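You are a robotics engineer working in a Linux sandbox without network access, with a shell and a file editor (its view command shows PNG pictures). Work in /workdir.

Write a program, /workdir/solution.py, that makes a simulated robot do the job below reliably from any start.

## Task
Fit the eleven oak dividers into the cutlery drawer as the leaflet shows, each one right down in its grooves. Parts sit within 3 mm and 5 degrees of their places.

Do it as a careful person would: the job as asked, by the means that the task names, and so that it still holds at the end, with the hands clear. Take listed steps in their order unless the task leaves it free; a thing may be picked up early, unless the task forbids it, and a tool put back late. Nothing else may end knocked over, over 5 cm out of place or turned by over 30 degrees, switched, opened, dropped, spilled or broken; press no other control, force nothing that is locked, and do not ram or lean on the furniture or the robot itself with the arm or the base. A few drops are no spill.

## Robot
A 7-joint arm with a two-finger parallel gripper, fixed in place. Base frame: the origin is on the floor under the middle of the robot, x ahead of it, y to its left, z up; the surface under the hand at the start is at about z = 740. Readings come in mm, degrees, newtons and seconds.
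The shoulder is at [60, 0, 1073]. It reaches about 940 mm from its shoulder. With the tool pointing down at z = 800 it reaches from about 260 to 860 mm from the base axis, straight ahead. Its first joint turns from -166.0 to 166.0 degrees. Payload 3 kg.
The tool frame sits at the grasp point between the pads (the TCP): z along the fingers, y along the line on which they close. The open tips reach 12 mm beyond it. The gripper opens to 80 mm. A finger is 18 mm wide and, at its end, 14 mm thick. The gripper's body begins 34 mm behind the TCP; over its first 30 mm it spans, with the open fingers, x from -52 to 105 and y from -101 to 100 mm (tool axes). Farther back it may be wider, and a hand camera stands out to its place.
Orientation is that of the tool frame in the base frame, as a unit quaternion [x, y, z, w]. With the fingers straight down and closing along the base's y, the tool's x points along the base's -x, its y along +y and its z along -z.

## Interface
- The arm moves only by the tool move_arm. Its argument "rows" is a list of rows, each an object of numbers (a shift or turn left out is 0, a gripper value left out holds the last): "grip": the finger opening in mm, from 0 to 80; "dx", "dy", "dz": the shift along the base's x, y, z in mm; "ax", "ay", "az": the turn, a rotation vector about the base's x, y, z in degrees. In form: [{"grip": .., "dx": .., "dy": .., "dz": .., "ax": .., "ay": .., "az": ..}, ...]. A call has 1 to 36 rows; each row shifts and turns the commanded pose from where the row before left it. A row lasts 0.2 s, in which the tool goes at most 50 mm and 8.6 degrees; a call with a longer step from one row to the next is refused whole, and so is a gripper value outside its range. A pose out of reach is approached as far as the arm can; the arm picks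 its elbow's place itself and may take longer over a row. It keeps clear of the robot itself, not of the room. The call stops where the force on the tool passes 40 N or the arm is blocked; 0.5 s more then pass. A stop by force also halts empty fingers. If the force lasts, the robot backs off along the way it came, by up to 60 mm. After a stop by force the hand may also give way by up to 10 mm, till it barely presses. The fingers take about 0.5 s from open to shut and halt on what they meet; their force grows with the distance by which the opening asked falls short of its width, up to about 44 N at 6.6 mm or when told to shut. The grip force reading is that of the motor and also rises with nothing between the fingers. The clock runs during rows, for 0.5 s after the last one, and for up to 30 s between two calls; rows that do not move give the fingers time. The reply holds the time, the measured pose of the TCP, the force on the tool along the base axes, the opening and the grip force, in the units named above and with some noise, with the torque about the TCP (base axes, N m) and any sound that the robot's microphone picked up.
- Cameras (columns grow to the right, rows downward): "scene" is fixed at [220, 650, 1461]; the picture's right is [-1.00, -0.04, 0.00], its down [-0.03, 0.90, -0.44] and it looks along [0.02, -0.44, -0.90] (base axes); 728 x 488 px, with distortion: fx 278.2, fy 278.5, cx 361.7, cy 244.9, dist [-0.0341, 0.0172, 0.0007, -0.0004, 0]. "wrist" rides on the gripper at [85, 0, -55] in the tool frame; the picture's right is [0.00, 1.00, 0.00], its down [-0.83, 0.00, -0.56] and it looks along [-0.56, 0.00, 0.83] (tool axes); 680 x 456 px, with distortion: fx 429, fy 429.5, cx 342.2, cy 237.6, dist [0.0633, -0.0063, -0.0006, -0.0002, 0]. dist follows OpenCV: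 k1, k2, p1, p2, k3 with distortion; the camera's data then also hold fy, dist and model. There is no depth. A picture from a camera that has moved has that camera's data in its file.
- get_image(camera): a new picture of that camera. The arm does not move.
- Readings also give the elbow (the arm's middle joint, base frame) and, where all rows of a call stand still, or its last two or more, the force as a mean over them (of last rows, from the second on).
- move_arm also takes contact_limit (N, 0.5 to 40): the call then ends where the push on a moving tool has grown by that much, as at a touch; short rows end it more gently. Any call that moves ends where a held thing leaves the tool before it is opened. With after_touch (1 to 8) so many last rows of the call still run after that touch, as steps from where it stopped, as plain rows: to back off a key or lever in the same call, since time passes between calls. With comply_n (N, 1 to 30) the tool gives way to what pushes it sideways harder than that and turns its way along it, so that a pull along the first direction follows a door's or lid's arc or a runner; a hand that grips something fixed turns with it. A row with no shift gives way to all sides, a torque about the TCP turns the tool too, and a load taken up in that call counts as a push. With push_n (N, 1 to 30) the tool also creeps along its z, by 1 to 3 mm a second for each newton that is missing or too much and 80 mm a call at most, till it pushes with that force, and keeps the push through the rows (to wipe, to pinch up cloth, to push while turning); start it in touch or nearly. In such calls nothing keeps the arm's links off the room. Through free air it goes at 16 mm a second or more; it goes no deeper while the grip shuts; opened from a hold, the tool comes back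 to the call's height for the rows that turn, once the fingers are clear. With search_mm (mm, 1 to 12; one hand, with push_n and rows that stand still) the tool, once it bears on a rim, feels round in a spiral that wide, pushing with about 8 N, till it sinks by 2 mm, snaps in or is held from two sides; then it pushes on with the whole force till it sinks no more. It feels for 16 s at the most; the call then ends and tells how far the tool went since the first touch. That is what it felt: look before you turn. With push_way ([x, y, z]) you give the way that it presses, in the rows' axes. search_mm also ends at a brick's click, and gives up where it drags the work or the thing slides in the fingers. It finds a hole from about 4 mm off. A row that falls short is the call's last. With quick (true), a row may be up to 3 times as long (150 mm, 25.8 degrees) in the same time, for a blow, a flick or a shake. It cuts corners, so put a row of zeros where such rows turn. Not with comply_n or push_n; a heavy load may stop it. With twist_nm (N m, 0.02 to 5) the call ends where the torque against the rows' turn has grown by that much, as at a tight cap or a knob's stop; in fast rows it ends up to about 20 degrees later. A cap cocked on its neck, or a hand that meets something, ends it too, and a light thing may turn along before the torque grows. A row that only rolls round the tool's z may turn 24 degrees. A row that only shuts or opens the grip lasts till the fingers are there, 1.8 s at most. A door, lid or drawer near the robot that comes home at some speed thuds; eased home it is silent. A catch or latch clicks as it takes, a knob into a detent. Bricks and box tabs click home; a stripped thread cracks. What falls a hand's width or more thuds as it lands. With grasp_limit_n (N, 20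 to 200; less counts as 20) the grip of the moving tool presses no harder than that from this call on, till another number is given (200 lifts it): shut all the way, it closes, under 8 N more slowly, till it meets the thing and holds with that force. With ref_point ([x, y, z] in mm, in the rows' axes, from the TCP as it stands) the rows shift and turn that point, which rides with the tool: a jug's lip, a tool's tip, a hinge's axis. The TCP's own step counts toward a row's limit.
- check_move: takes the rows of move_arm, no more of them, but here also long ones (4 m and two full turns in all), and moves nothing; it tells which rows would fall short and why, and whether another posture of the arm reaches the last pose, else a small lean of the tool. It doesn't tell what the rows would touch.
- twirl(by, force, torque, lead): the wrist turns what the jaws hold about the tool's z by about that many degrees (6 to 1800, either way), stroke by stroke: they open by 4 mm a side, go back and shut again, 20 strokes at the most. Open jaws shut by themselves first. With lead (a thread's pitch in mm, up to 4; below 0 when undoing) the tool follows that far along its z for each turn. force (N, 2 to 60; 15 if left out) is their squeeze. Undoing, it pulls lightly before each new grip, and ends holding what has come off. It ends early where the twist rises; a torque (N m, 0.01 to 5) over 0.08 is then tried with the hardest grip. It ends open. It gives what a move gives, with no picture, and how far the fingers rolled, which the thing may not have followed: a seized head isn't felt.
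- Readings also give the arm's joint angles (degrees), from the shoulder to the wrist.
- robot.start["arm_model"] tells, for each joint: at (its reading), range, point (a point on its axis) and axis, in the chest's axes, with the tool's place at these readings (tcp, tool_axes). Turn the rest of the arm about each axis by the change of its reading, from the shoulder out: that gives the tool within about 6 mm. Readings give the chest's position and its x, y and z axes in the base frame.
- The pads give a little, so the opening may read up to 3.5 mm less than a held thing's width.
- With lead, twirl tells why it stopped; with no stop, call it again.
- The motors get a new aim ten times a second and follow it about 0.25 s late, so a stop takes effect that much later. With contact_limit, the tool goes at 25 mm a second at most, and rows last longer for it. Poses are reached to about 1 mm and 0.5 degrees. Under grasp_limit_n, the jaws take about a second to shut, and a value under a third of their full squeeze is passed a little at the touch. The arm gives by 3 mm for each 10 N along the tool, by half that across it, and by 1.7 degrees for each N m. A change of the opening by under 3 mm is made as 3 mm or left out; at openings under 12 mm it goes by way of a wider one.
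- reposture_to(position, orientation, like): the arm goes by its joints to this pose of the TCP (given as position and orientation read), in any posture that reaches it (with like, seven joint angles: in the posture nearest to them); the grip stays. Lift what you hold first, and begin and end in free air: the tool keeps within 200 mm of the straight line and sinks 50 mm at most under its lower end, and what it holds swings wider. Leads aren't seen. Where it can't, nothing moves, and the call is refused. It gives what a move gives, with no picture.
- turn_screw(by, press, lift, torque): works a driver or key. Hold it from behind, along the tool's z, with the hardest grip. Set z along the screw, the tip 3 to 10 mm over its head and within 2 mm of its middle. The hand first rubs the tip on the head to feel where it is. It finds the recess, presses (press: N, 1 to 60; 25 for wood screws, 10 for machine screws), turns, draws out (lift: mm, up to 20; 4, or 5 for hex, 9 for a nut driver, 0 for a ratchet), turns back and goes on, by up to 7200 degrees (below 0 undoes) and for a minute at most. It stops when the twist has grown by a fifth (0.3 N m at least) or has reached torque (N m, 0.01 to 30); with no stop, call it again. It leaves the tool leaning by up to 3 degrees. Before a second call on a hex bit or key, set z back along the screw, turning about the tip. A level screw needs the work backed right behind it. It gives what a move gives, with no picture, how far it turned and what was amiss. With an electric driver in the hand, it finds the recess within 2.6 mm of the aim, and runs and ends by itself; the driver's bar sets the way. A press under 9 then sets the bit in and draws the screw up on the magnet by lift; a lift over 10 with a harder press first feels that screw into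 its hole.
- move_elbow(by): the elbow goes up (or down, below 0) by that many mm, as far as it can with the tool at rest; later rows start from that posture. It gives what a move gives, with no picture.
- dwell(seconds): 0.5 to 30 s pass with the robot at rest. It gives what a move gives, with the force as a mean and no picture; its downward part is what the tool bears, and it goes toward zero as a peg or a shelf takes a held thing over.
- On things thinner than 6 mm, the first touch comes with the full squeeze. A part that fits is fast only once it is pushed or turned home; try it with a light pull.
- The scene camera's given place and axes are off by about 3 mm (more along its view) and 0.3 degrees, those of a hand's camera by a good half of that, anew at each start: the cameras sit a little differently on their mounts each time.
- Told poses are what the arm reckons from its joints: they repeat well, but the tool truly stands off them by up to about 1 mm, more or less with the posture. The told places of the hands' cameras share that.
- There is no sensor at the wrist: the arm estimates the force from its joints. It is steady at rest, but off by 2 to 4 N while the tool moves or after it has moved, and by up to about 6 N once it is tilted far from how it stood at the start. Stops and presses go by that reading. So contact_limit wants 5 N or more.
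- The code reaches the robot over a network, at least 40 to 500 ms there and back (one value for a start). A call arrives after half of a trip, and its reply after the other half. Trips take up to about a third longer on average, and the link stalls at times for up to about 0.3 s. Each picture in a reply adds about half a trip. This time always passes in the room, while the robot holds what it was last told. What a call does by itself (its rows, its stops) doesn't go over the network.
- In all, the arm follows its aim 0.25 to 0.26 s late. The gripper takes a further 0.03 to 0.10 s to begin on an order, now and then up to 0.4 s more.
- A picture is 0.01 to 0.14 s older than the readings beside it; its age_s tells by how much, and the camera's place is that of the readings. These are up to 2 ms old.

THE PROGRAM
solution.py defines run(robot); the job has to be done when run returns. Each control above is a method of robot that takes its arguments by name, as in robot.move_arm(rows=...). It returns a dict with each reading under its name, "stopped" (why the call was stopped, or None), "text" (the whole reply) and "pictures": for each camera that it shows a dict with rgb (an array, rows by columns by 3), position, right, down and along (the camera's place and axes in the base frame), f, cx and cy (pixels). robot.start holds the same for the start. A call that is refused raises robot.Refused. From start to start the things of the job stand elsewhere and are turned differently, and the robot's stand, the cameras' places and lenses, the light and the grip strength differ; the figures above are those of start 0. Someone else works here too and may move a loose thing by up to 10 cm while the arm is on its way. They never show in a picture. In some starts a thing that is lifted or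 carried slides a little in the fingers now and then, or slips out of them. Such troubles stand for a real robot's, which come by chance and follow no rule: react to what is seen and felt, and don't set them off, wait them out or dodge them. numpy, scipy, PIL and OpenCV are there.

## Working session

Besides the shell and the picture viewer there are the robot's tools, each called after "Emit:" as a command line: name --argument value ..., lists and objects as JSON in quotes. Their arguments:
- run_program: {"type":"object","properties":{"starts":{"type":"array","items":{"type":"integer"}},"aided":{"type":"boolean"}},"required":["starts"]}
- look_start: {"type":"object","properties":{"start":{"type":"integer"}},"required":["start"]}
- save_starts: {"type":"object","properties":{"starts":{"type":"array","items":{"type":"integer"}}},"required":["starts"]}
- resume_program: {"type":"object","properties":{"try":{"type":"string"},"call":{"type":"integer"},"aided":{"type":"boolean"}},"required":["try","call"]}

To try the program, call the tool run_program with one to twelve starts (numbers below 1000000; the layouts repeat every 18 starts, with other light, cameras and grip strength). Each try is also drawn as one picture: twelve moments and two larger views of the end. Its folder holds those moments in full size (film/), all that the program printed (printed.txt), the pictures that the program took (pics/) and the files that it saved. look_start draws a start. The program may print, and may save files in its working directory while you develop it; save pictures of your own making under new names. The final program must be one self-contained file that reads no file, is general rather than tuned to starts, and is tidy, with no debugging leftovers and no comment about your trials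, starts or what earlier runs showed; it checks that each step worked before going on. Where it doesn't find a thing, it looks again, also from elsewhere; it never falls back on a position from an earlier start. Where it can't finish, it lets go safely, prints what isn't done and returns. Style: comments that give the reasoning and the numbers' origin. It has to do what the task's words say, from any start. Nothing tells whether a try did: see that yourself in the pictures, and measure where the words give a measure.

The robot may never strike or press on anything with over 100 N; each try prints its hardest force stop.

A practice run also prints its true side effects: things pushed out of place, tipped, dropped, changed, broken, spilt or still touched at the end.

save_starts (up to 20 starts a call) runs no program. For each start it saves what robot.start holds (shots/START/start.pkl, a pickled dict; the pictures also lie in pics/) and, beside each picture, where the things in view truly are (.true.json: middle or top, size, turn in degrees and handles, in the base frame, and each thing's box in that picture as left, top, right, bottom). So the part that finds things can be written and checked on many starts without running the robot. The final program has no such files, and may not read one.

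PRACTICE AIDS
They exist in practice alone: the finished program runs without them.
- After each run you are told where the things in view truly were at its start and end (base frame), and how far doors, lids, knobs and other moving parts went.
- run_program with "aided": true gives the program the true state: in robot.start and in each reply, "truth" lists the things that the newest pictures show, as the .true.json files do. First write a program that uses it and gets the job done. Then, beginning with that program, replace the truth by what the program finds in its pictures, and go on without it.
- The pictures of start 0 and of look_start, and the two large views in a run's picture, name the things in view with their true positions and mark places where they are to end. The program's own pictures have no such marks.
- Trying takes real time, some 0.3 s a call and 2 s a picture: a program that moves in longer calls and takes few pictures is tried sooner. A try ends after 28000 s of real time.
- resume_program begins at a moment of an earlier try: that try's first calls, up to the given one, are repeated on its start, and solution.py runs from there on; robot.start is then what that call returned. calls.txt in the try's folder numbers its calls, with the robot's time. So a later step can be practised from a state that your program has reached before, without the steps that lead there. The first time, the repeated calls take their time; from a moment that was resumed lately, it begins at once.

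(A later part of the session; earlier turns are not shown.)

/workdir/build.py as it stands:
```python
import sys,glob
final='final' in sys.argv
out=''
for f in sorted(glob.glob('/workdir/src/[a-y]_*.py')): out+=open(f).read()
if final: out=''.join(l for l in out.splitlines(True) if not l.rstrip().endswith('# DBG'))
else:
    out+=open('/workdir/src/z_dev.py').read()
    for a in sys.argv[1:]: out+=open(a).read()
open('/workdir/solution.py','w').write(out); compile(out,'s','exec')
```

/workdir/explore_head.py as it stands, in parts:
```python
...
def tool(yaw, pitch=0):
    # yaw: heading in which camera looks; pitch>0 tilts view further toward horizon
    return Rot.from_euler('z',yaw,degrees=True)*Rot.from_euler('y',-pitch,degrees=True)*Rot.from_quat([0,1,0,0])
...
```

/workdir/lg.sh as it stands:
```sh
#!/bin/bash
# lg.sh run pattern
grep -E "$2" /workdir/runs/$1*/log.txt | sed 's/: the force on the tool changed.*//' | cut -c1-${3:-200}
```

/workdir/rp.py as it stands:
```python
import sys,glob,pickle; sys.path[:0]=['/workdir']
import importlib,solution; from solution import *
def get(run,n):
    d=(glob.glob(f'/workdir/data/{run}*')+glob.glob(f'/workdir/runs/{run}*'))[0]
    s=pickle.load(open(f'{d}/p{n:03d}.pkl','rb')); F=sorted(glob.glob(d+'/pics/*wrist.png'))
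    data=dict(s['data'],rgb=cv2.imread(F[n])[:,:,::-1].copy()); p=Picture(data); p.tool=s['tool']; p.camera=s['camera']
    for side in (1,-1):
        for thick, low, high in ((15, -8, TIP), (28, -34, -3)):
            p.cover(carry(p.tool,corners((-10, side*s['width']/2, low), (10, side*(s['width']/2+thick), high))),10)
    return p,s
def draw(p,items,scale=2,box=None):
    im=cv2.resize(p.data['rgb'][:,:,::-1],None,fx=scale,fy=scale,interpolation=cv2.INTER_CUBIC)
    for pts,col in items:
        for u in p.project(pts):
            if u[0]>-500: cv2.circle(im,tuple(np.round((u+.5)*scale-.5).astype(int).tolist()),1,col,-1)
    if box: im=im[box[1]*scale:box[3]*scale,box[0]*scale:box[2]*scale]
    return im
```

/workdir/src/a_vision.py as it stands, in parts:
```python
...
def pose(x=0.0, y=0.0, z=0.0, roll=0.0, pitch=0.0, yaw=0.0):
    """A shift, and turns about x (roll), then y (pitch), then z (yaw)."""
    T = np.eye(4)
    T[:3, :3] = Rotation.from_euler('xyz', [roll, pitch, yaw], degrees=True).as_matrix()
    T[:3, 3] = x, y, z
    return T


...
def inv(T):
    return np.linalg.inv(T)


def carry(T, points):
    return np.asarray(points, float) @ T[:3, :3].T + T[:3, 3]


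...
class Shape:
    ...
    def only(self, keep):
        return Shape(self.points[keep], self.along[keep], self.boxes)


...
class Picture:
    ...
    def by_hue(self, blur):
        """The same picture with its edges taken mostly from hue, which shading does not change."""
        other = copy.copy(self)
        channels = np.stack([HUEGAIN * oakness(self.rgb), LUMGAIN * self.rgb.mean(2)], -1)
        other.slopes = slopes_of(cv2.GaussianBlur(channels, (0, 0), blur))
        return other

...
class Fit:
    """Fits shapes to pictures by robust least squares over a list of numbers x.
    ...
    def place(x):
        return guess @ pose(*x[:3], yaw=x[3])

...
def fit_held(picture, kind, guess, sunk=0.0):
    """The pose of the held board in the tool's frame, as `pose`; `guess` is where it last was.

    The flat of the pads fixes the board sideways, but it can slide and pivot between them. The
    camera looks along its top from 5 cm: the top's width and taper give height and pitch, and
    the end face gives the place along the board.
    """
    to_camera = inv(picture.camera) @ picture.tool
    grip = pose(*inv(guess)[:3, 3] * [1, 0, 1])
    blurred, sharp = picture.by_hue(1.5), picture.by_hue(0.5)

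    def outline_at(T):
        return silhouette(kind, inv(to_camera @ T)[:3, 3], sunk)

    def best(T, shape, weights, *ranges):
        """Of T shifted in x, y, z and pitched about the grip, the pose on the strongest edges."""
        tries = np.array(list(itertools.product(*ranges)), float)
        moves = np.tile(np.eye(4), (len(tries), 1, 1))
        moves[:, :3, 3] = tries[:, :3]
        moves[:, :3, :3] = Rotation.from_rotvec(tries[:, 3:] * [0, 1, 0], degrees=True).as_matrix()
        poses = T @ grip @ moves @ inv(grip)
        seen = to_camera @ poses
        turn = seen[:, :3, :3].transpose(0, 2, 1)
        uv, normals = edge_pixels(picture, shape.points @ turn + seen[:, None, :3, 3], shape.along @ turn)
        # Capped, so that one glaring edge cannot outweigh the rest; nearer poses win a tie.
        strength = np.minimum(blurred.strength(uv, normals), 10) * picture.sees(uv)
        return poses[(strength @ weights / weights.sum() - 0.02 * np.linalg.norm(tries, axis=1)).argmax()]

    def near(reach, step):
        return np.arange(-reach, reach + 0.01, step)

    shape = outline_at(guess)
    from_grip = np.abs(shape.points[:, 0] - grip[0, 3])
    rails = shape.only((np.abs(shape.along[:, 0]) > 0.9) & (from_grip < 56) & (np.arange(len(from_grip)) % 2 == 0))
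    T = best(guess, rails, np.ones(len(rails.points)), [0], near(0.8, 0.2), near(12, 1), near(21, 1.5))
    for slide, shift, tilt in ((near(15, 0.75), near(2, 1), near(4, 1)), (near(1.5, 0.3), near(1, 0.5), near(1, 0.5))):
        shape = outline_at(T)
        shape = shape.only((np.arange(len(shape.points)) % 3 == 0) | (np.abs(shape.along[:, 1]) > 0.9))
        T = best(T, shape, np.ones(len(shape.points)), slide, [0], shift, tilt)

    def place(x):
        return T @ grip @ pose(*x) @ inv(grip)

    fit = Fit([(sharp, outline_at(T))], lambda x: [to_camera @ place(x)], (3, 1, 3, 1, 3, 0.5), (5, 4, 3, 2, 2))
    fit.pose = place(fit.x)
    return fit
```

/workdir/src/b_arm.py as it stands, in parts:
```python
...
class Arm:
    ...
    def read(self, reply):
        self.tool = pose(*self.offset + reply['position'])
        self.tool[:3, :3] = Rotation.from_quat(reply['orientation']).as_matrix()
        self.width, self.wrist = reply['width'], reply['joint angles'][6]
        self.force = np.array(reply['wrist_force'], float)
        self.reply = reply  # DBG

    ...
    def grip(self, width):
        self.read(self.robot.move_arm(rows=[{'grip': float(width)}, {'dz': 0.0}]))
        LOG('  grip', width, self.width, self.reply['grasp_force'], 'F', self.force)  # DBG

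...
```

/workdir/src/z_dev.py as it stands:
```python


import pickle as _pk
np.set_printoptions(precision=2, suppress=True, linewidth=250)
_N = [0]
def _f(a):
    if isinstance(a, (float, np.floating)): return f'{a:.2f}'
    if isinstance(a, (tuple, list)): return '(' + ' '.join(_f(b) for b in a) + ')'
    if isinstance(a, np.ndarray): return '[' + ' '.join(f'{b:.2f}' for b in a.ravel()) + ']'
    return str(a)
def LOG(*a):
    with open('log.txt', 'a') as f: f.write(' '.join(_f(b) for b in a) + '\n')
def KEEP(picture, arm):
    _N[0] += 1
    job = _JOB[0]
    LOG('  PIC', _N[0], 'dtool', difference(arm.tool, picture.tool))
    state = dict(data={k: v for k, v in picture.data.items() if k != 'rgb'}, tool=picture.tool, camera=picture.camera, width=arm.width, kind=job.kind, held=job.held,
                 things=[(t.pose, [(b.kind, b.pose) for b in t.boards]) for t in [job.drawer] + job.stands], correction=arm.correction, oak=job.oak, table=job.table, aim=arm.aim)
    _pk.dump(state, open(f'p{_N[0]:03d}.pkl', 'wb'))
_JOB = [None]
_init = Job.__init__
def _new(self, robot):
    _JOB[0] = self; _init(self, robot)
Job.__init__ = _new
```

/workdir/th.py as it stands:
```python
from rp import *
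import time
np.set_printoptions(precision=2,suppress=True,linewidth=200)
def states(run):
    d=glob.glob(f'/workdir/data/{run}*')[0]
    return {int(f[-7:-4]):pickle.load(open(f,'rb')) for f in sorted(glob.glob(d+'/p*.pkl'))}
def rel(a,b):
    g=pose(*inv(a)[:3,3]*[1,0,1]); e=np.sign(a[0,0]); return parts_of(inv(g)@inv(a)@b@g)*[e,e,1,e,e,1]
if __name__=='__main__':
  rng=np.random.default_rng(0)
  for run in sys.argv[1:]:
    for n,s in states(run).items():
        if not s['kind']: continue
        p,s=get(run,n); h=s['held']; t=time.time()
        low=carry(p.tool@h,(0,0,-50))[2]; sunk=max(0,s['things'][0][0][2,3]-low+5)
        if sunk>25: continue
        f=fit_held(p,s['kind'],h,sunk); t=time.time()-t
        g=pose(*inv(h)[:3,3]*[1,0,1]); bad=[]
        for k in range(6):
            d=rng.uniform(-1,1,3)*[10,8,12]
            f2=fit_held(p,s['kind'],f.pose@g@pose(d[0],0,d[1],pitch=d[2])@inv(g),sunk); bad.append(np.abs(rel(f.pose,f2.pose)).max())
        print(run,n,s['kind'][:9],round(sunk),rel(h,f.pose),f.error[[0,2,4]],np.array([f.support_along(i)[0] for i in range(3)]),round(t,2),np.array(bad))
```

```bash
cd /workdir; python - <<'EOF'
s=open('src/a_vision.py').read()
s=s.replace("    blurred, sharp = picture.by_hue(1.5), picture.by_hue(0.5)\n","    blurred = picture.by_hue(1.5)\n")
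s=s.replace("Fit([(sharp, outline_at(T))], lambda x: [to_camera @ place(x)], (3, 1, 3, 1, 3, 0.5), (5, 4, 3, 2, 2))","Fit([(picture, outline_at(T))], lambda x: [to_camera @ place(x)], (3, 1, 3, 1, 3, 0.5), (3, 3, 2, 2, 2))")
open('src/a_vision.py','w').write(s)
EOF
python build.py; python th.py 012 011
```

```text
012 13 end liner 0 [-0.22  0.25  1.99  0.12 -1.29 -0.05] [0.15 0.28 0.28] [0.97 0.57 0.71] 0.12 [0.21 0.19 0.19 0.78 1.03 0.21]
012 14 end liner 14 [ 0.49  0.64  0.99  0.35  0.23 -0.14] [0.11 0.35 0.36] [1.   0.   0.98] 0.09 [0.06 0.07 0.12 0.02 0.02 0.02]
012 15 end liner 20 [ 0.4   0.67  0.44 -0.16 -0.27 -0.22] [0.13 0.42 0.45] [1.   0.   0.94] 0.09 [0.01 0.08 0.04 0.06 0.01 0.3 ]
012 18 end liner 0 [-0.12  0.02  0.18  0.81 -0.06 -0.14] [0.1  0.21 0.17] [0.99 1.   0.98] 0.1 [0.03 0.03 0.02 0.02 0.02 0.03]
012 19 end liner 15 [-0.26  0.14 -0.47  0.68 -1.2  -0.22] [0.14 0.42 0.45] [1.   0.   0.88] 0.09 [0.12 0.2  0.16 0.15 0.23 0.16]
012 23 grooved d 0 [-0.08  0.09  0.46  0.63 -0.17 -0.2 ] [0.09 0.19 0.17] [1. 1. 1.] 0.1 [0.01 0.01 0.01 0.01 0.01 0.01]
012 24 grooved d 14 [-0.22 -0.1   0.77  1.06  0.15 -0.07] [0.12 0.39 0.4 ] [1.   0.   0.79] 0.09 [0.09 0.09 0.21 0.1  0.28 0.1 ]
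012 28 three-slo 0 [-0.16  0.24 -0.07 -0.22 -0.16 -0.12] [0.12 0.25 0.21] [1.   1.   0.91] 0.1 [0.01 0.01 0.01 0.01 0.01 0.01]
012 29 three-slo 13 [ 0.15 -0.1  -0.05  0.31  1.85  0.01] [0.12 0.42 0.41] [0.9  0.   0.99] 0.1 [0.22 2.76 3.3  2.83 2.77 0.01]
012 30 three-slo 0 [ 0.68 -0.05  0.47  0.03 -0.2  -0.08] [0.1  0.25 0.19] [0.99 1.   0.94] 0.1 [0.01 0.02 0.01 0.03 0.02 0.01]
012 31 three-slo 13 [ 1.06 -0.02  0.5  -0.27  1.78 -0.1 ] [0.12 0.38 0.36] [0.93 0.   0.99] 0.09 [2.65 0.18 0.08 2.66 2.81 2.71]
012 32 three-slo 0 [ 0.64 -0.06  0.3  -0.03 -0.18 -0.  ] [0.09 0.26 0.18] [1.   1.   0.94] 0.1 [0.   0.01 0.02 0.   0.01 0.01]
012 33 three-slo 13 [ 0.62  0.13 -1.34  0.65 -1.68 -0.42] [0.13 0.41 0.42] [0.92 0.   0.75] 0.08 [0.17 3.6  0.07 0.07 0.99 0.14]
012 37 three-slo 0 [-0.44  0.24 -0.26 -0.76 -0.22 -0.17] [0.12 0.25 0.21] [0.96 1.   0.86] 0.09 [0.02 0.02 0.02 0.03 0.02 0.02]
012 38 three-slo 13 [-0.11 -0.63 -0.2   0.06  1.53 -0.12] [0.13 0.44 0.44] [0.89 0.   0.88] 0.09 [0.01 0.   0.02 0.15 0.03 0.24]
012 39 three-slo 0 [ 1.73 -0.17  0.39  0.54 -0.73  0.31] [0.11 0.27 0.21] [0.92 1.   0.97] 0.1 [0.02 0.01 0.01 0.07 0.03 0.02]
012 40 three-slo 11 [ 0.93  0.33  0.28  0.21 -5.08  0.13] [0.17 0.45 0.49] [0.99 0.   0.9 ] 0.11 [0.12 0.03 0.19 0.02 0.23 0.18]
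012 41 three-slo 0 [ 1.19  0.04  1.2  -0.25 -0.28 -0.03] [0.13 0.24 0.22] [0.97 1.   0.93] 0.1 [0.01 0.01 0.03 0.01 0.01 0.01]
012 42 three-slo 12 [ 0.54 -0.43  1.48  0.04 -4.61  0.04] [0.16 0.49 0.51] [0.97 0.   0.94] 0.1 [0.02 0.13 0.02 0.54 0.06 0.25]
012 43 three-slo 0 [ 1.14  0.06  0.51 -0.22 -0.66 -0.03] [0.14 0.27 0.27] [0.84 1.   0.89] 0.1 [0.01 0.03 0.01 0.54 0.67 0.01]
012 44 three-slo 11 [ 0.79  0.04  2.03  0.07 -3.64  0.03] [0.15 0.45 0.47] [0.96 0.   0.99] 0.1 [0.03 0.05 0.2  0.09 0.05 0.03]
011 13 end liner 0 [ 1.8   0.58  5.17 -0.13 -0.61  0.06] [0.18 0.25 0.26] [1.   0.71 0.52] 0.1 [1.91 0.85 2.74 0.85 0.84 0.85]
011 14 end liner 13 [-0.15 -0.14  0.85 -0.41 -5.58 -0.35] [0.14 0.39 0.4 ] [1.  0.  0.9] 0.1 [0.04 0.25 0.02 0.02 0.05 0.05]
011 15 end liner 18 [ -0.69  -0.09   0.57  -0.93 -10.78  -0.21] [0.13 0.43 0.43] [0.95 0.   0.93] 0.1 [0.16 0.16 0.29 0.09 0.14 0.15]
011 18 end liner 0 [-0.43  0.17  0.29 -0.53 -0.18 -0.11] [0.1  0.2  0.18] [1.   1.   0.99] 0.09 [0.01 0.01 0.01 0.01 0.02 0.01]
011 19 end liner 11 [-0.69 -0.17  0.28 -0.06 -3.39 -0.28] [0.14 0.37 0.39] [1.   0.   0.86] 0.08 [0.01 0.01 0.01 0.04 0.06 0.02]
011 20 end liner 14 [-1.16 -0.13  1.05  0.35 -5.8  -0.34] [0.16 0.43 0.47] [1.   0.   0.89] 0.09 [0.02 0.16 0.02 0.18 0.02 1.46]
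011 23 grooved d 0 [-0.34  0.21 -0.22 -0.54 -0.2  -0.01] [0.09 0.2  0.17] [1. 1. 1.] 0.1 [0.01 0.   0.   0.01 0.   0.  ]
011 24 grooved d 0 [-0.34  0.22  0.09 -0.38  0.1  -0.03] [0.11 0.25 0.23] [1.   0.   0.87] 0.1 [0.12 0.09 0.1  0.07 0.09 0.09]
011 25 grooved d 0 [-0.32  0.22 -0.2  -0.48 -0.2  -0.06] [0.08 0.19 0.16] [1. 1. 1.] 0.1 [0.01 0.01 0.01 0.01 0.01 0.02]
011 26 grooved d 0 [-0.31  0.23 -0.03 -0.38 -0.05 -0.09] [0.1  0.22 0.2 ] [1.   1.   0.82] 0.1 [0.08 0.08 0.08 0.08 0.01 0.09]
011 27 grooved d 0 [-0.32  0.2  -0.19 -0.46 -0.2  -0.08] [0.08 0.19 0.16] [1. 1. 1.] 0.1 [0.   0.   0.   0.   0.   0.01]
011 28 grooved d 0 [-0.35  0.23  0.11 -0.3   0.08 -0.11] [0.09 0.25 0.23] [0.99 0.   0.86] 0.1 [0.01 0.01 0.02 0.02 0.02 0.02]
011 29 grooved d 15 [-0.53 -0.21 -0.21  0.86  0.02 -0.2 ] [0.14 0.41 0.44] [1.   0.   0.85] 0.09 [0.06 0.24 0.17 0.04 0.1  0.05]
011 33 three-slo 0 [ 0.19  0.3  -0.3  -0.65 -0.21 -0.12] [0.1  0.24 0.19] [1.   1.   0.96] 0.09 [0.01 0.01 0.01 0.01 0.01 0.02]
011 34 three-slo 0 [ 0.38  0.21  0.34 -0.72 -0.14 -0.12] [0.1  0.23 0.2 ] [0.96 1.   0.77] 0.1 [4.73 0.03 0.01 0.03 0.02 0.01]
011 35 three-slo 0 [ 0.26  0.28 -0.09 -0.53 -0.14 -0.15] [0.11 0.23 0.18] [1.   1.   0.98] 0.09 [0.01 0.01 0.01 0.01 0.01 0.01]
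011 36 three-slo 0 [ 0.37  0.2   0.3  -0.54 -0.2  -0.13] [0.1  0.24 0.2 ] [0.99 1.   0.84] 0.09 [0.02 0.05 0.08 0.03 0.04 0.07]
011 37 three-slo 0 [ 0.18  0.28 -0.28 -0.5  -0.25 -0.15] [0.1  0.23 0.18] [1.   1.   0.98] 0.09 [0.03 0.01 0.01 0.01 0.02 0.02]
011 38 three-slo 0 [ 0.36  0.21  0.31 -0.51 -0.19 -0.15] [0.11 0.22 0.19] [0.99 1.   0.76] 0.09 [1.07 0.07 0.08 0.07 0.53 0.07]
011 39 three-slo 15 [ 0.43 -0.22 -0.56  0.57 -0.17 -0.33] [0.14 0.42 0.43] [0.97 0.   0.98] 0.09 [0.1  0.33 0.14 0.11 0.08 0.04]
011 43 three-slo 0 [-0.16  0.3   0.12 -0.18 -0.03 -0.33] [0.1  0.24 0.2 ] [0.97 1.   0.97] 0.09 [0.02 0.02 0.02 0.02 0.02 0.02]
011 44 three-slo 11 [-0.55 -0.45 -0.63  0.29 -5.02 -0.15] [0.17 0.45 0.46] [0.97 0.   0.68] 0.09 [0.12 0.17 0.18 0.15 0.2  0.04]
011 45 three-slo 13 [-0.73 -0.45 -0.22 -0.3  -6.6  -0.07] [0.14 0.45 0.45] [0.97 0.   0.71] 0.09 [0.31 0.17 0.52 0.95 0.17 0.24]
```

```bash
cd /workdir; python - <<'EOF'
s=open('src/a_vision.py').read()
i=s.index("    shape = outline_at(guess)\n")
s=s[:i]+'''    def thinned(shape):
        return shape.only((np.arange(len(shape.points)) % 3 == 0) | (np.abs(shape.along[:, 1]) > 0.9))

    shape = outline_at(guess)
    if sunk:
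        # With the end's lower edge hidden only the pivoting is told, which is how a caught board yields.
        T, loose = best(guess, thinned(shape), [0], near(1, 0.2), [0], near(12, 0.5)), 0.2
    else:
        rails = (np.abs(shape.along[:, 0]) > 0.9) & (np.abs(shape.points[:, 0] - grip[0, 3]) < 56)
        T, loose = best(guess, thinned(shape.only(rails)), [0], near(0.8, 0.2), near(12, 1), near(21, 1.5)), 3
        T = best(T, thinned(outline_at(T)), near(15, 0.75), [0], near(2, 1), near(4, 1))
        T = best(T, thinned(outline_at(T)), near(1.5, 0.3), [0], near(1, 0.5), near(1, 0.5))

    def place(x):
        return T @ grip @ pose(*x) @ inv(grip)

    fit = Fit([(picture, outline_at(T))], lambda x: [to_camera @ place(x)],
              (loose, 1, loose, 1, 3, 0.5), (3, 3, 2, 2, 2))
    fit.pose = place(fit.x)
    return fit
'''
s=s.replace("def best(T, shape, weights, *ranges):","def best(T, shape, *ranges):").replace("strength @ weights / weights.sum()","strength.mean(1)")
open('src/a_vision.py','w').write(s)
t=open('th.py').read()
t=t.replace("d=rng.uniform(-1,1,3)*[10,8,12]","d=rng.uniform(-1,1,3)*([0.5,0.5,4] if sunk else [10,8,12])")
t=t.replace("f=fit_held(p,s['kind'],h,sunk); t=time.time()-t","f=fit_held(p,s['kind'],last if sunk else h,sunk); t=time.time()-t\n        if sunk: h=last\n        else: last=f.pose")
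open('th.py','w').write(t)
EOF
python build.py; python th.py 012 011 | awk '$4!=0 && $5!=0'
```

```text
012 14 end liner 14 [ 0.67 -0.03 -0.3   0.26  2.03 -0.1 ] [0.08 0.17 0.23] [1.   0.   0.98] 0.02 [0.14 0.26 0.28 0.05 0.23 0.13]
012 15 end liner 20 [ 0.65  0.01 -0.25 -0.16  2.24 -0.21] [0.08 0.18 0.25] [1. 0. 1.] 0.02 [0.28 0.17 0.28 0.44 0.38 0.44]
012 19 end liner 15 [-0.03  0.03 -0.07 -0.04 -0.53 -0.07] [0.09 0.18 0.24] [1.   0.   0.88] 0.02 [0.43 0.05 0.18 0.03 0.22 0.54]
012 24 grooved d 14 [-0.13 -0.03  0.08  0.43  0.13  0.1 ] [0.09 0.18 0.23] [1.   0.   0.73] 0.02 [0.31 0.32 0.14 0.4  0.01 0.2 ]
012 29 three-slo 13 [ 0.23  0.04 -0.03  0.53  1.87  0.14] [0.09 0.18 0.27] [0.91 0.   0.99] 0.02 [0.43 0.11 0.29 0.22 0.39 0.24]
012 31 three-slo 13 [ 0.25  0.07 -0.02 -0.29  1.81 -0.03] [0.08 0.18 0.25] [0.94 0.   0.99] 0.02 [0.26 0.18 0.39 0.28 0.38 0.44]
012 33 three-slo 13 [-0.04 -0.04  0.1   0.59  1.52 -0.18] [0.09 0.18 0.25] [0.95 0.   0.74] 0.02 [0.25 0.38 0.78 0.07 0.21 0.1 ]
012 38 three-slo 13 [ 0.25 -0.03 -0.04  0.81  1.57  0.06] [0.09 0.18 0.27] [0.89 0.   0.87] 0.02 [0.2  0.44 0.25 0.42 0.12 0.23]
012 40 three-slo 11 [-0.44 -0.07  0.08 -0.31 -3.91 -0.19] [0.11 0.18 0.26] [0.97 0.   0.85] 0.02 [0.39 0.08 0.15 0.28 0.3  0.24]
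012 42 three-slo 12 [-0.39 -0.02  0.06  0.32 -4.4   0.01] [0.1  0.18 0.24] [0.97 0.   0.96] 0.02 [0.22 0.19 0.41 0.22 0.21 0.41]
012 44 three-slo 11 [-0.32  0.01  0.16  0.33 -4.18 -0.04] [0.1  0.18 0.23] [1.   0.   0.96] 0.02 [0.22 0.24 0.18 0.14 0.4  0.35]
011 14 end liner 13 [-0.22 -0.82 -0.04 -0.52 -0.52  0.21] [0.12 0.19 0.25] [0.79 0.   0.56] 0.02 [0.66 0.35 0.46 0.7  0.19 0.43]
011 15 end liner 18 [-0.23  0.14 -0.   -0.26 -4.3  -0.76] [0.12 0.19 0.26] [0.64 0.   0.42] 0.02 [1.13 1.31 1.12 0.22 0.56 1.2 ]
011 19 end liner 11 [-0.15  0.    0.04  0.42 -3.15 -0.2 ] [0.1  0.17 0.23] [1.   0.   0.85] 0.02 [0.29 0.1  0.23 0.28 0.2  0.29]
011 20 end liner 14 [-0.3  -0.01  0.05  0.28 -6.49 -0.23] [0.11 0.18 0.23] [1.   0.   0.88] 0.02 [0.27 0.17 0.36 0.18 0.1  0.16]
011 29 grooved d 15 [-0.09 -0.13  0.    1.17  0.32 -0.1 ] [0.08 0.18 0.24] [1.   0.   0.82] 0.02 [0.1  0.35 0.29 0.14 0.24 0.04]
011 39 three-slo 15 [ 0.18  0.02 -0.12  1.15  0.64 -0.17] [0.09 0.18 0.26] [0.95 0.   1.  ] 0.02 [0.44 0.35 0.44 0.32 0.04 0.45]
011 44 three-slo 11 [-0.12  0.05 -0.02  0.54 -4.35  0.06] [0.09 0.18 0.25] [0.94 0.   0.85] 0.02 [0.17 0.36 0.52 0.42 0.35 0.16]
011 45 three-slo 13 [-0.25  0.09  0.02 -0.04 -6.36  0.08] [0.09 0.18 0.24] [0.96 0.   0.93] 0.02 [0.28 0.26 0.39 0.15 0.31 0.45]
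```

```bash
cd /workdir; cat > t2.py <<'EOF'
from th import *
H={}
for n in (28,30,32,37,39,41,43):
    p,s=get('012',n); H[n]=fit_held(p,s['kind'],s['held']).pose
for a,m,b in ((28,29,30),(30,31,32),(37,38,39),(39,40,41),(41,42,43)):
    p,s=get('012',m); f=fit_held(p,s['kind'],H[a],14)
    dz=s['things'][0][0][2,3]
    def dep(h):
        e=np.sign(h[0,0]); return dz-carry(p.tool@h,[(e*110.6,0,-50),(-e*110.6,0,-50)])[:,2]
    print(a,b,'hover',rel(H[a],H[b]),'groove',rel(H[a],f.pose),dep(H[a]),dep(H[b]),dep(f.pose), inv(H[a])[:3,3])
EOF
python t2.py; ./lg.sh 012 '  at |==|depths' 150 | sed -n 28,60p
```

```text
28 30 hover [ 0.19 -0.04 -0.01  0.49  2.5   0.13] groove [ 0.23  0.04 -0.03  0.51  1.93  0.15] [9.45 7.68] [12.42  0.98] [11.77  2.55] [-41.57   0.23  -3.47]
30 32 hover [ 0.26  0.01  0.21 -0.19  2.46 -0.04] groove [ 0.25  0.07 -0.02 -0.3   1.81 -0.03] [8.42 6.85] [11.12  0.06] [10.6   2.03] [-41.38   0.19  -3.47]
37 39 hover [0.33 0.01 0.35 1.05 2.58 0.03] groove [ 0.25 -0.03 -0.03  0.82  1.58  0.06] [10.18  7.09] [12.81 -0.23] [12.06  2.85] [-42.87   0.24  -3.25]
39 41 hover [-0.45 -0.08 -0.16 -0.63 -4.45 -0.15] groove [-0.41 -0.06  0.06 -0.33 -4.   -0.21] [4.92 7.88] [-0.37 19.73] [-0.04 18.35] [-42.55   0.26  -3.61]
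41 43 hover [-0.44  0.   -0.4   0.1  -5.08  0.02] groove [-0.39 -0.03  0.06  0.29 -4.39  0.02] [5.74 7.19] [-0.05 20.98] [ 0.36 18.72] [-43.01   0.18  -3.49]
   at in along -0.00 across [-0.25 0.20] depth [10.09 8.56] F [0.85 -1.82 1.70] M [0.01 -0.21 0.06]
   depths [10.55 9.70]
   at down along -0.02 across [-0.35 0.10] depth [50.84 48.52] F [-3.08 -2.28 3.80] M [0.01 0.16 0.14]
   at down along 0.13 across [-0.29 -0.24] depth [57.31 55.39] F [1.33 -2.83 4.70] M [-0.04 -0.54 0.23]
== three-slot divider
   at above along -1.67 across [-1.40 -2.88] depth [-3.78 -10.85] F [0.89 -0.32 -0.90] M [0.05 -0.13 0.01]
   at dip along -0.85 across [-1.17 -2.67] depth [3.90 -3.36] F [0.64 0.00 0.90] M [0.09 -0.05 0.10]
   at along along -0.03 across [-0.96 -2.73] depth [3.58 -5.24] F [-2.50 -0.58 0.70] M [0.06 -0.35 0.09]
   at level along 0.01 across [-1.01 -1.62] depth [2.91 0.72] F [-3.30 0.18 0.70] M [-0.01 -0.31 0.14]
   at across along 0.12 across [-0.04 0.26] depth [3.33 1.84] F [-1.42 -4.87 0.90] M [-0.09 -0.24 0.30]
   at upright along 1.01 across [0.56 2.14] depth [4.97 3.91] F [0.59 -2.00 1.70] M [-0.02 -0.15 0.38]
   at in along 0.74 across [0.32 1.31] depth [9.23 6.99] F [1.05 -0.45 4.50] M [0.02 -0.29 0.33]
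   depths [13.07 0.86]
   at above along -1.46 across [-1.93 -3.89] depth [-3.93 -11.35] F [0.15 0.52 1.20] M [0.13 -0.10 -0.08]
   at dip along -1.35 across [-1.56 -3.51] depth [3.27 -4.15] F [1.60 0.90 0.20] M [0.05 -0.02 0.20]
   at along along -0.83 across [-1.77 -3.41] depth [3.34 -4.60] F [-4.12 -0.05 -0.70] M [0.09 -0.26 0.21]
   at level along -0.39 across [-1.60 -0.89] depth [3.15 0.51] F [-4.47 0.47 0.90] M [0.03 -0.17 0.23]
   at across along -0.44 across [-0.07 1.23] depth [3.35 0.62] F [-1.99 -1.23 -1.00] M [-0.09 -0.39 0.37]
   at upright along -0.04 across [0.51 2.48] depth [5.41 3.30] F [-2.19 -1.96 2.00] M [-0.01 -0.06 0.18]
   at in along 0.82 across [-0.11 0.86] depth [9.03 7.13] F [-0.02 1.42 3.40] M [0.15 -0.49 0.21]
   depths [11.60 -0.16]
   at above along -0.93 across [-2.13 -4.12] depth [-4.03 -11.16] F [1.19 0.21 1.00] M [0.24 -0.16 0.05]
   at dip along -0.36 across [-1.65 -3.57] depth [3.76 -2.98] F [0.43 1.83 1.30] M [-0.02 -0.23 0.08]
   at along along -0.32 across [-1.72 -4.65] depth [3.56 -5.42] F [-5.05 0.55 0.60] M [-0.01 -0.39 0.12]
   at level along 0.08 across [-1.84 -2.57] depth [3.00 0.81] F [-3.72 1.42 0.50] M [-0.08 -0.33 0.20]
   at across along -0.00 across [-0.12 0.36] depth [3.20 0.83] F [-3.84 -0.66 -0.50] M [-0.14 -0.28 0.25]
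   at upright along 0.21 across [0.34 1.02] depth [4.85 3.01] F [-3.09 -0.36 1.40] M [-0.03 -0.05 -0.09]
   at in along 0.36 across [-0.09 0.58] depth [8.69 7.65] F [-3.31 0.33 1.40] M [-0.04 0.10 0.02]
   depths [9.96 6.26]
   at down along 0.34 across [0.10 -0.03] depth [50.20 50.16] F [-5.31 0.38 2.80] M [0.03 0.22 -0.01]
   at down along 0.60 across [-0.16 0.09] depth [57.25 57.01] F [-1.78 0.65 3.60] M [-0.03 0.05 0.01]
== three-slot divider
   at above along 0.15 across [-1.85 -4.21] depth [-4.07 -10.15] F [0.12 0.80 0.90] M [0.14 -0.05 0.01]
```

```bash
cd /workdir; ./lg.sh 012 '  mv|at above|==' 110 | awk '/mv/{last=$0; if ($2>=6) print} /above|==/{print}' | cut -c1-75 | head -90
```

```text
  mv 17 e [0.19 0.22 -0.62 0.16 -0.01 -0.30] F [-0.30 0.70 0.00] M (-0.07 0
  mv 11 e [0.40 -0.31 -0.02 -0.12 0.32 0.20] F [-0.50 0.30 0.60] M (0.05 0.
  mv 11 e [0.27 -0.69 -0.21 -0.00 0.11 -0.30] F [-1.40 1.30 1.10] M (0.03 0
  mv 12 e [-0.06 0.60 -0.32 -0.16 -0.20 -0.02] F [-0.90 -0.80 1.30] M (0.30
  mv 14 e [-0.52 0.36 -0.56 -0.16 -0.03 -0.22] F [-1.10 0.70 1.30] M (0.14 
  mv 18 e [-0.34 -0.08 0.07 0.12 -0.15 -0.15] F [-0.80 -1.00 1.50] M (0.44 
  mv 18 e [0.22 -0.10 0.07 -0.11 0.12 -0.01] F [0.30 0.80 1.30] M (-0.02 0.
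  mv 16 e [-0.40 0.25 0.15 0.08 0.05 0.23] F [-1.30 2.30 1.00] M (-0.36 -0.
  mv 17 e [0.06 0.34 -0.17 -0.08 -0.14 -0.02] F [0.10 0.10 0.50] M (0.17 -0
  mv 31 e [0.03 0.75 -0.13 -0.35 -0.09 -0.24] F [-0.70 0.70 0.20] M (0.02 0
== end liner
  mv 29 e [-0.04 0.15 0.11 -0.25 0.05 -0.06] F [1.20 -0.20 -0.20] M (0.19 0
  mv 6 e [-0.37 0.36 -0.24 0.06 -0.22 -0.02] F [-1.40 1.20 1.30] M (0.02 -0
  mv 6 e [-0.57 0.26 -0.44 -0.08 -0.14 -0.02] F [-1.30 0.10 1.40] M (0.11 -
  mv 35 e [-0.21 0.60 -0.16 -0.15 -0.13 -0.01] F [-2.50 0.50 0.20] M (-0.07
  mv 10 e [-0.38 0.40 -0.06 0.19 0.11 -0.17] F [-1.50 0.40 -0.40] M (0.03 -
  mv 7 e [-0.70 0.39 -0.26 0.07 0.05 0.08] F [-0.60 -0.70 0.30] M (0.29 0.0
   at above along -1.42 across [-2.19 -3.74] depth [-3.78 -9.19] F [-0.92 -
  mv 6 e [-0.32 0.67 0.02 0.07 0.05 0.08] F [-0.40 0.50 0.40] M (0.04 0.06 
  mv 10 e [-0.50 0.08 -0.17 -0.17 0.07 -0.09] F [-0.20 -1.80 0.20] M (0.33 
== end liner
  mv 35 e [-0.86 0.04 0.67 -0.01 -0.15 0.05] F [-0.90 -0.50 -0.20] M (0.20 
  mv 9 e [-0.54 0.74 -0.43 -0.00 0.00 0.03] F [1.10 0.70 1.40] M (0.08 0.06
  mv 6 e [-0.21 0.19 0.39 -0.00 0.00 0.06] F [-1.40 0.80 1.30] M (-0.05 -0.
  mv 6 e [-0.11 0.49 -0.01 -0.00 0.00 0.06] F [-1.90 0.40 0.90] M (0.09 -0.
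  mv 28 e [0.20 0.54 -0.08 -0.04 0.03 0.12] F [-0.90 1.00 0.30] M (-0.14 0.
  mv 7 e [-0.37 0.26 0.42 0.48 0.05 0.08] F [-1.60 0.00 0.40] M (0.04 -0.14
   at above along -1.59 across [-0.60 -2.64] depth [-3.95 -10.79] F [0.99 1
  mv 6 e [-0.45 0.59 -0.00 -0.04 -0.20 0.08] F [-1.30 1.00 0.50] M (-0.02 -
  mv 10 e [-0.10 0.26 -0.03 0.16 -0.12 0.07] F [-0.10 -1.20 0.50] M (-0.14 
  mv 9 e [-0.02 0.30 0.88 0.26 -0.07 0.12] F [-1.40 0.20 0.50] M (0.00 -0.1
== grooved divider
  mv 26 e [-0.25 0.57 0.47 -0.08 -0.14 0.06] F [-0.40 -0.30 0.10] M (0.28 -
  mv 6 e [-0.14 0.96 0.56 -0.08 -0.14 0.08] F [-0.40 0.80 1.10] M (-0.12 0.
  mv 6 e [0.06 0.76 0.66 -0.08 -0.14 0.08] F [-0.20 -0.40 2.60] M (0.09 -0.
  mv 21 e [-0.61 0.67 0.02 -0.15 -0.08 -0.29] F [-1.00 1.90 -0.10] M (-0.17
  mv 7 e [-0.70 1.13 0.24 0.24 -0.02 -0.01] F [-1.50 0.60 0.50] M (0.01 -0.
   at above along -1.92 across [0.10 -2.11] depth [-3.97 -10.26] F [0.46 1.
  mv 6 e [-0.79 0.95 0.82 0.24 -0.02 -0.01] F [-0.90 0.10 0.60] M (0.01 0.0
  mv 10 e [0.61 -0.17 0.62 0.00 -0.39 0.12] F [1.60 -1.70 1.30] M (0.00 -0.
  mv 14 e [0.51 -0.35 1.90 0.41 -0.45 0.12] F [3.70 1.00 3.80] M (-0.12 0.1
  mv 6 e [0.51 -0.45 2.30 0.36 -0.34 0.01] F [1.40 -2.80 4.70] M (0.40 -0.3
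== three-slot divider
  mv 20 e [-1.05 0.71 0.40 0.06 -0.22 -0.05] F [0.20 -0.30 0.60] M (0.26 0.
  mv 6 e [-0.21 0.30 -0.29 0.06 -0.22 -0.06] F [-0.10 -0.10 1.10] M (0.18 -
  mv 6 e [-0.11 0.30 0.51 0.06 -0.22 -0.06] F [-0.70 0.20 1.30] M (0.09 -0.
  mv 22 e [-0.47 -0.07 0.00 0.12 0.04 -0.24] F [0.40 0.40 0.50] M (0.01 0.1
  mv 7 e [-0.04 0.01 0.28 0.37 -0.19 0.25] F [-0.30 -0.90 -0.90] M (0.13 -0
   at above along -1.67 across [-1.40 -2.88] depth [-3.78 -10.85] F [0.89 -
  mv 6 e [-0.64 -0.61 0.07 0.47 -0.14 0.26] F [-0.40 -0.50 0.90] M (0.10 0.
  mv 10 e [-0.02 -0.75 0.86 0.22 -0.17 0.41] F [1.20 -1.70 1.70] M (0.10 -0
  mv 7 e [-0.73 -0.75 0.45 0.07 0.14 0.00] F [-1.10 -0.10 0.00] M (0.18 0.0
  mv 7 e [0.09 -0.44 0.49 0.30 -0.42 0.16] F [-0.50 0.20 1.20] M (0.16 0.04
   at above along -1.46 across [-1.93 -3.89] depth [-3.93 -11.35] F [0.15 0
  mv 6 e [-0.31 -0.26 0.68 0.30 -0.42 0.16] F [-1.70 -0.70 0.20] M (0.05 0.
  mv 10 e [0.36 0.00 0.75 0.34 -0.45 0.51] F [2.90 0.50 2.00] M (0.04 -0.05
  mv 7 e [0.10 -1.03 0.36 -0.02 0.01 -0.00] F [-0.20 -0.70 -0.40] M (0.17 0
  mv 7 e [-0.09 -0.88 0.49 0.19 -0.44 0.12] F [-0.90 -0.80 1.00] M (0.27 0.
   at above along -0.93 across [-2.13 -4.12] depth [-4.03 -11.16] F [1.19 0
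  mv 6 e [-0.59 -1.10 -0.02 0.15 -0.33 0.10] F [-1.70 0.80 1.30] M (0.17 -0
  mv 10 e [0.78 -0.60 1.22 0.40 -0.26 0.18] F [2.20 2.20 1.40] M (0.02 -0.0
  mv 14 e [0.35 -0.09 1.80 0.09 0.10 -0.03] F [3.00 4.40 2.80] M (-0.15 0.1
  mv 6 e [0.25 -0.39 1.80 0.20 0.15 0.07] F [0.60 1.80 3.60] M (-0.06 0.01 
== three-slot divider
  mv 25 e [-0.31 -1.50 0.23 -0.14 0.08 0.28] F [0.10 -0.70 0.90] M (0.24 -0
  mv 6 e [-0.19 -0.54 -0.04 -0.14 0.08 0.22] F [-0.40 0.30 1.70] M (0.00 -0
  mv 6 e [-0.39 -0.84 0.56 -0.14 0.08 0.22] F [-0.80 1.00 1.40] M (0.00 0.0
  mv 27 e [0.33 -0.89 -0.07 -0.11 -0.05 -0.20] F [-1.20 0.20 -0.30] M (0.11
  mv 7 e [-0.52 -1.58 0.24 0.09 -0.12 -0.07] F [-0.70 0.40 0.90] M (0.13 0.
   at above along 0.15 across [-1.85 -4.21] depth [-4.07 -10.15] F [0.12 0.
  mv 6 e [-0.51 -1.30 0.23 0.25 -0.18 -0.04] F [-2.10 -0.20 0.50] M (0.07 -
  mv 10 e [0.23 -2.02 0.14 0.30 -0.10 0.16] F [0.10 -0.40 0.90] M (-0.11 -0
  mv 7 e [-0.37 -1.85 0.31 0.41 -0.05 0.05] F [-0.70 -0.60 -1.20] M (0.23 -
  mv 7 e [0.27 -1.38 0.97 0.18 -0.13 -0.01] F [-0.60 -0.20 -0.70] M (0.18 -
   at above along -0.56 across [-2.60 -4.83] depth [-4.72 -11.06] F [0.53 0
  mv 6 e [0.28 -1.40 1.46 0.13 -0.02 -0.03] F [-0.20 1.20 2.90] M (-0.05 0.
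  mv 10 e [-0.01 -1.34 2.04 -0.25 0.12 -0.16] F [-1.40 1.00 4.70] M (-0.15 
  mv 7 e [0.48 -2.24 1.56 0.06 -0.24 -0.00] F [-1.00 -0.70 0.50] M (0.11 -0
  mv 7 e [-0.76 -1.27 1.09 -0.01 0.13 0.21] F [-1.30 -1.00 0.60] M (0.05 0.
   at above along 0.20 across [-2.05 -3.02] depth [-5.17 -10.32] F [1.59 0.
  mv 6 e [-0.25 -1.59 1.68 -0.00 0.12 0.11] F [-1.40 0.50 0.80] M (-0.08 0.
  mv 10 e [-0.44 -1.67 2.57 0.21 0.06 -0.11] F [-0.60 2.00 4.30] M (-0.34 0
  mv 7 e [-0.81 -1.46 1.25 0.21 0.06 -0.11] F [-1.60 0.30 -0.80] M (0.00 -0
  mv 8 e [-0.23 -1.29 1.02 -0.06 0.21 -0.02] F [-0.70 -0.70 1.40] M (0.08 0
   at above along 0.00 across [-2.20 -3.91] depth [-5.19 -10.01] F [0.98 0.
  mv 6 e [-0.53 -2.10 1.81 0.05 -0.01 -0.09] F [-1.10 0.20 2.80] M (-0.13 0
  mv 10 e [-0.15 -1.43 2.87 0.05 0.07 -0.10] F [-1.50 1.50 2.80] M (-0.30 0
  mv 7 e [-0.77 -1.67 1.38 -0.21 0.07 -0.11] F [-1.20 1.00 -0.80] M (-0.06 
```

```bash
cd /workdir; ./lg.sh 012 '  mv|  at |==|RETRY' 110 | awk '/== three/{c++} c==2' | grep -E "mv|RETRY" | sed 's/ M (.*//' | head -34; sed -n 150,156p runs/012*/calls.txt | cut -c1-400
```

```text
  mv 25 e [-0.31 -1.50 0.23 -0.14 0.08 0.28] F [0.10 -0.70 0.90]
  mv 6 e [-0.19 -0.54 -0.04 -0.14 0.08 0.22] F [-0.40 0.30 1.70]
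  mv 6 e [-0.39 -0.84 0.56 -0.14 0.08 0.22] F [-0.80 1.00 1.40]
  mv 4 e [-0.10 -1.27 -0.38 -0.14 0.08 -0.25] F [0.30 -0.40 -1.00]
  mv 27 e [0.33 -0.89 -0.07 -0.11 -0.05 -0.20] F [-1.20 0.20 -0.30]
  mv 7 e [-0.52 -1.58 0.24 0.09 -0.12 -0.07] F [-0.70 0.40 0.90]
  mv 6 e [-0.51 -1.30 0.23 0.25 -0.18 -0.04] F [-2.10 -0.20 0.50]
  mv 2 e [0.29 0.57 0.63 0.48 -0.42 0.12] F [2.60 3.80 0.40]
  mv 2 e [-0.12 0.28 0.71 0.29 -0.49 0.28] F [1.60 2.80 0.50]
  mv 3 e [1.05 -1.46 0.71 0.11 -0.68 0.43] F [3.60 0.10 0.90]
  mv 10 e [0.23 -2.02 0.14 0.30 -0.10 0.16] F [0.10 -0.40 0.90]
  mv 4 e [-0.29 -1.71 1.14 0.86 -0.47 0.26] F [-1.00 0.60 3.20]
 RETRY
  mv 7 e [-0.37 -1.85 0.31 0.41 -0.05 0.05] F [-0.70 -0.60 -1.20]
  mv 4 e [-0.25 -1.62 0.34 -0.09 -0.18 0.10] F [-0.10 0.50 0.20]
  mv 7 e [0.27 -1.38 0.97 0.18 -0.13 -0.01] F [-0.60 -0.20 -0.70]
  mv 6 e [0.28 -1.40 1.46 0.13 -0.02 -0.03] F [-0.20 1.20 2.90]
  mv 2 e [-0.12 -1.33 1.26 0.13 -0.02 -0.03] F [0.30 0.60 2.00]
  mv 2 e [-0.04 -1.34 1.29 0.04 -0.04 0.13] F [0.10 -0.30 0.90]
  mv 3 e [-0.16 -0.68 1.19 0.26 0.06 0.10] F [0.10 -0.10 2.60]
  mv 10 e [-0.01 -1.34 2.04 -0.25 0.12 -0.16] F [-1.40 1.00 4.70]
  mv 4 e [0.17 -0.63 3.64 -0.20 0.02 -0.16] F [0.10 2.20 7.50]
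 RETRY
  mv 7 e [0.48 -2.24 1.56 0.06 -0.24 -0.00] F [-1.00 -0.70 0.50]
  mv 5 e [0.17 -1.93 0.97 -0.10 -0.09 -0.16] F [-1.10 0.50 -0.50]
  mv 7 e [-0.76 -1.27 1.09 -0.01 0.13 0.21] F [-1.30 -1.00 0.60]
  mv 6 e [-0.25 -1.59 1.68 -0.00 0.12 0.11] F [-1.40 0.50 0.80]
  mv 2 e [-0.24 -1.42 1.48 0.10 0.16 0.12] F [-0.20 1.00 1.10]
  mv 2 e [-0.28 -1.54 2.02 0.49 -0.03 0.16] F [-1.00 -0.80 1.30]
  mv 3 e [-0.80 -1.78 1.92 0.32 0.03 0.28] F [-0.80 -0.60 1.90]
  mv 10 e [-0.44 -1.67 2.57 0.21 0.06 -0.11] F [-0.60 2.00 4.30]
  mv 4 e [-0.06 -1.17 2.77 0.01 0.22 -0.11] F [0.30 1.40 4.70]
 RETRY
  mv 7 e [-0.81 -1.46 1.25 0.21 0.06 -0.11] F [-1.60 0.30 -0.80]
150 309.9 s move_arm
151 311.6 s move_arm
152 311.9 s get_image
153 314.8 s move_arm
154 317.0 s move_arm
155 318.4 s move_arm
156 319.8 s move_arm
```

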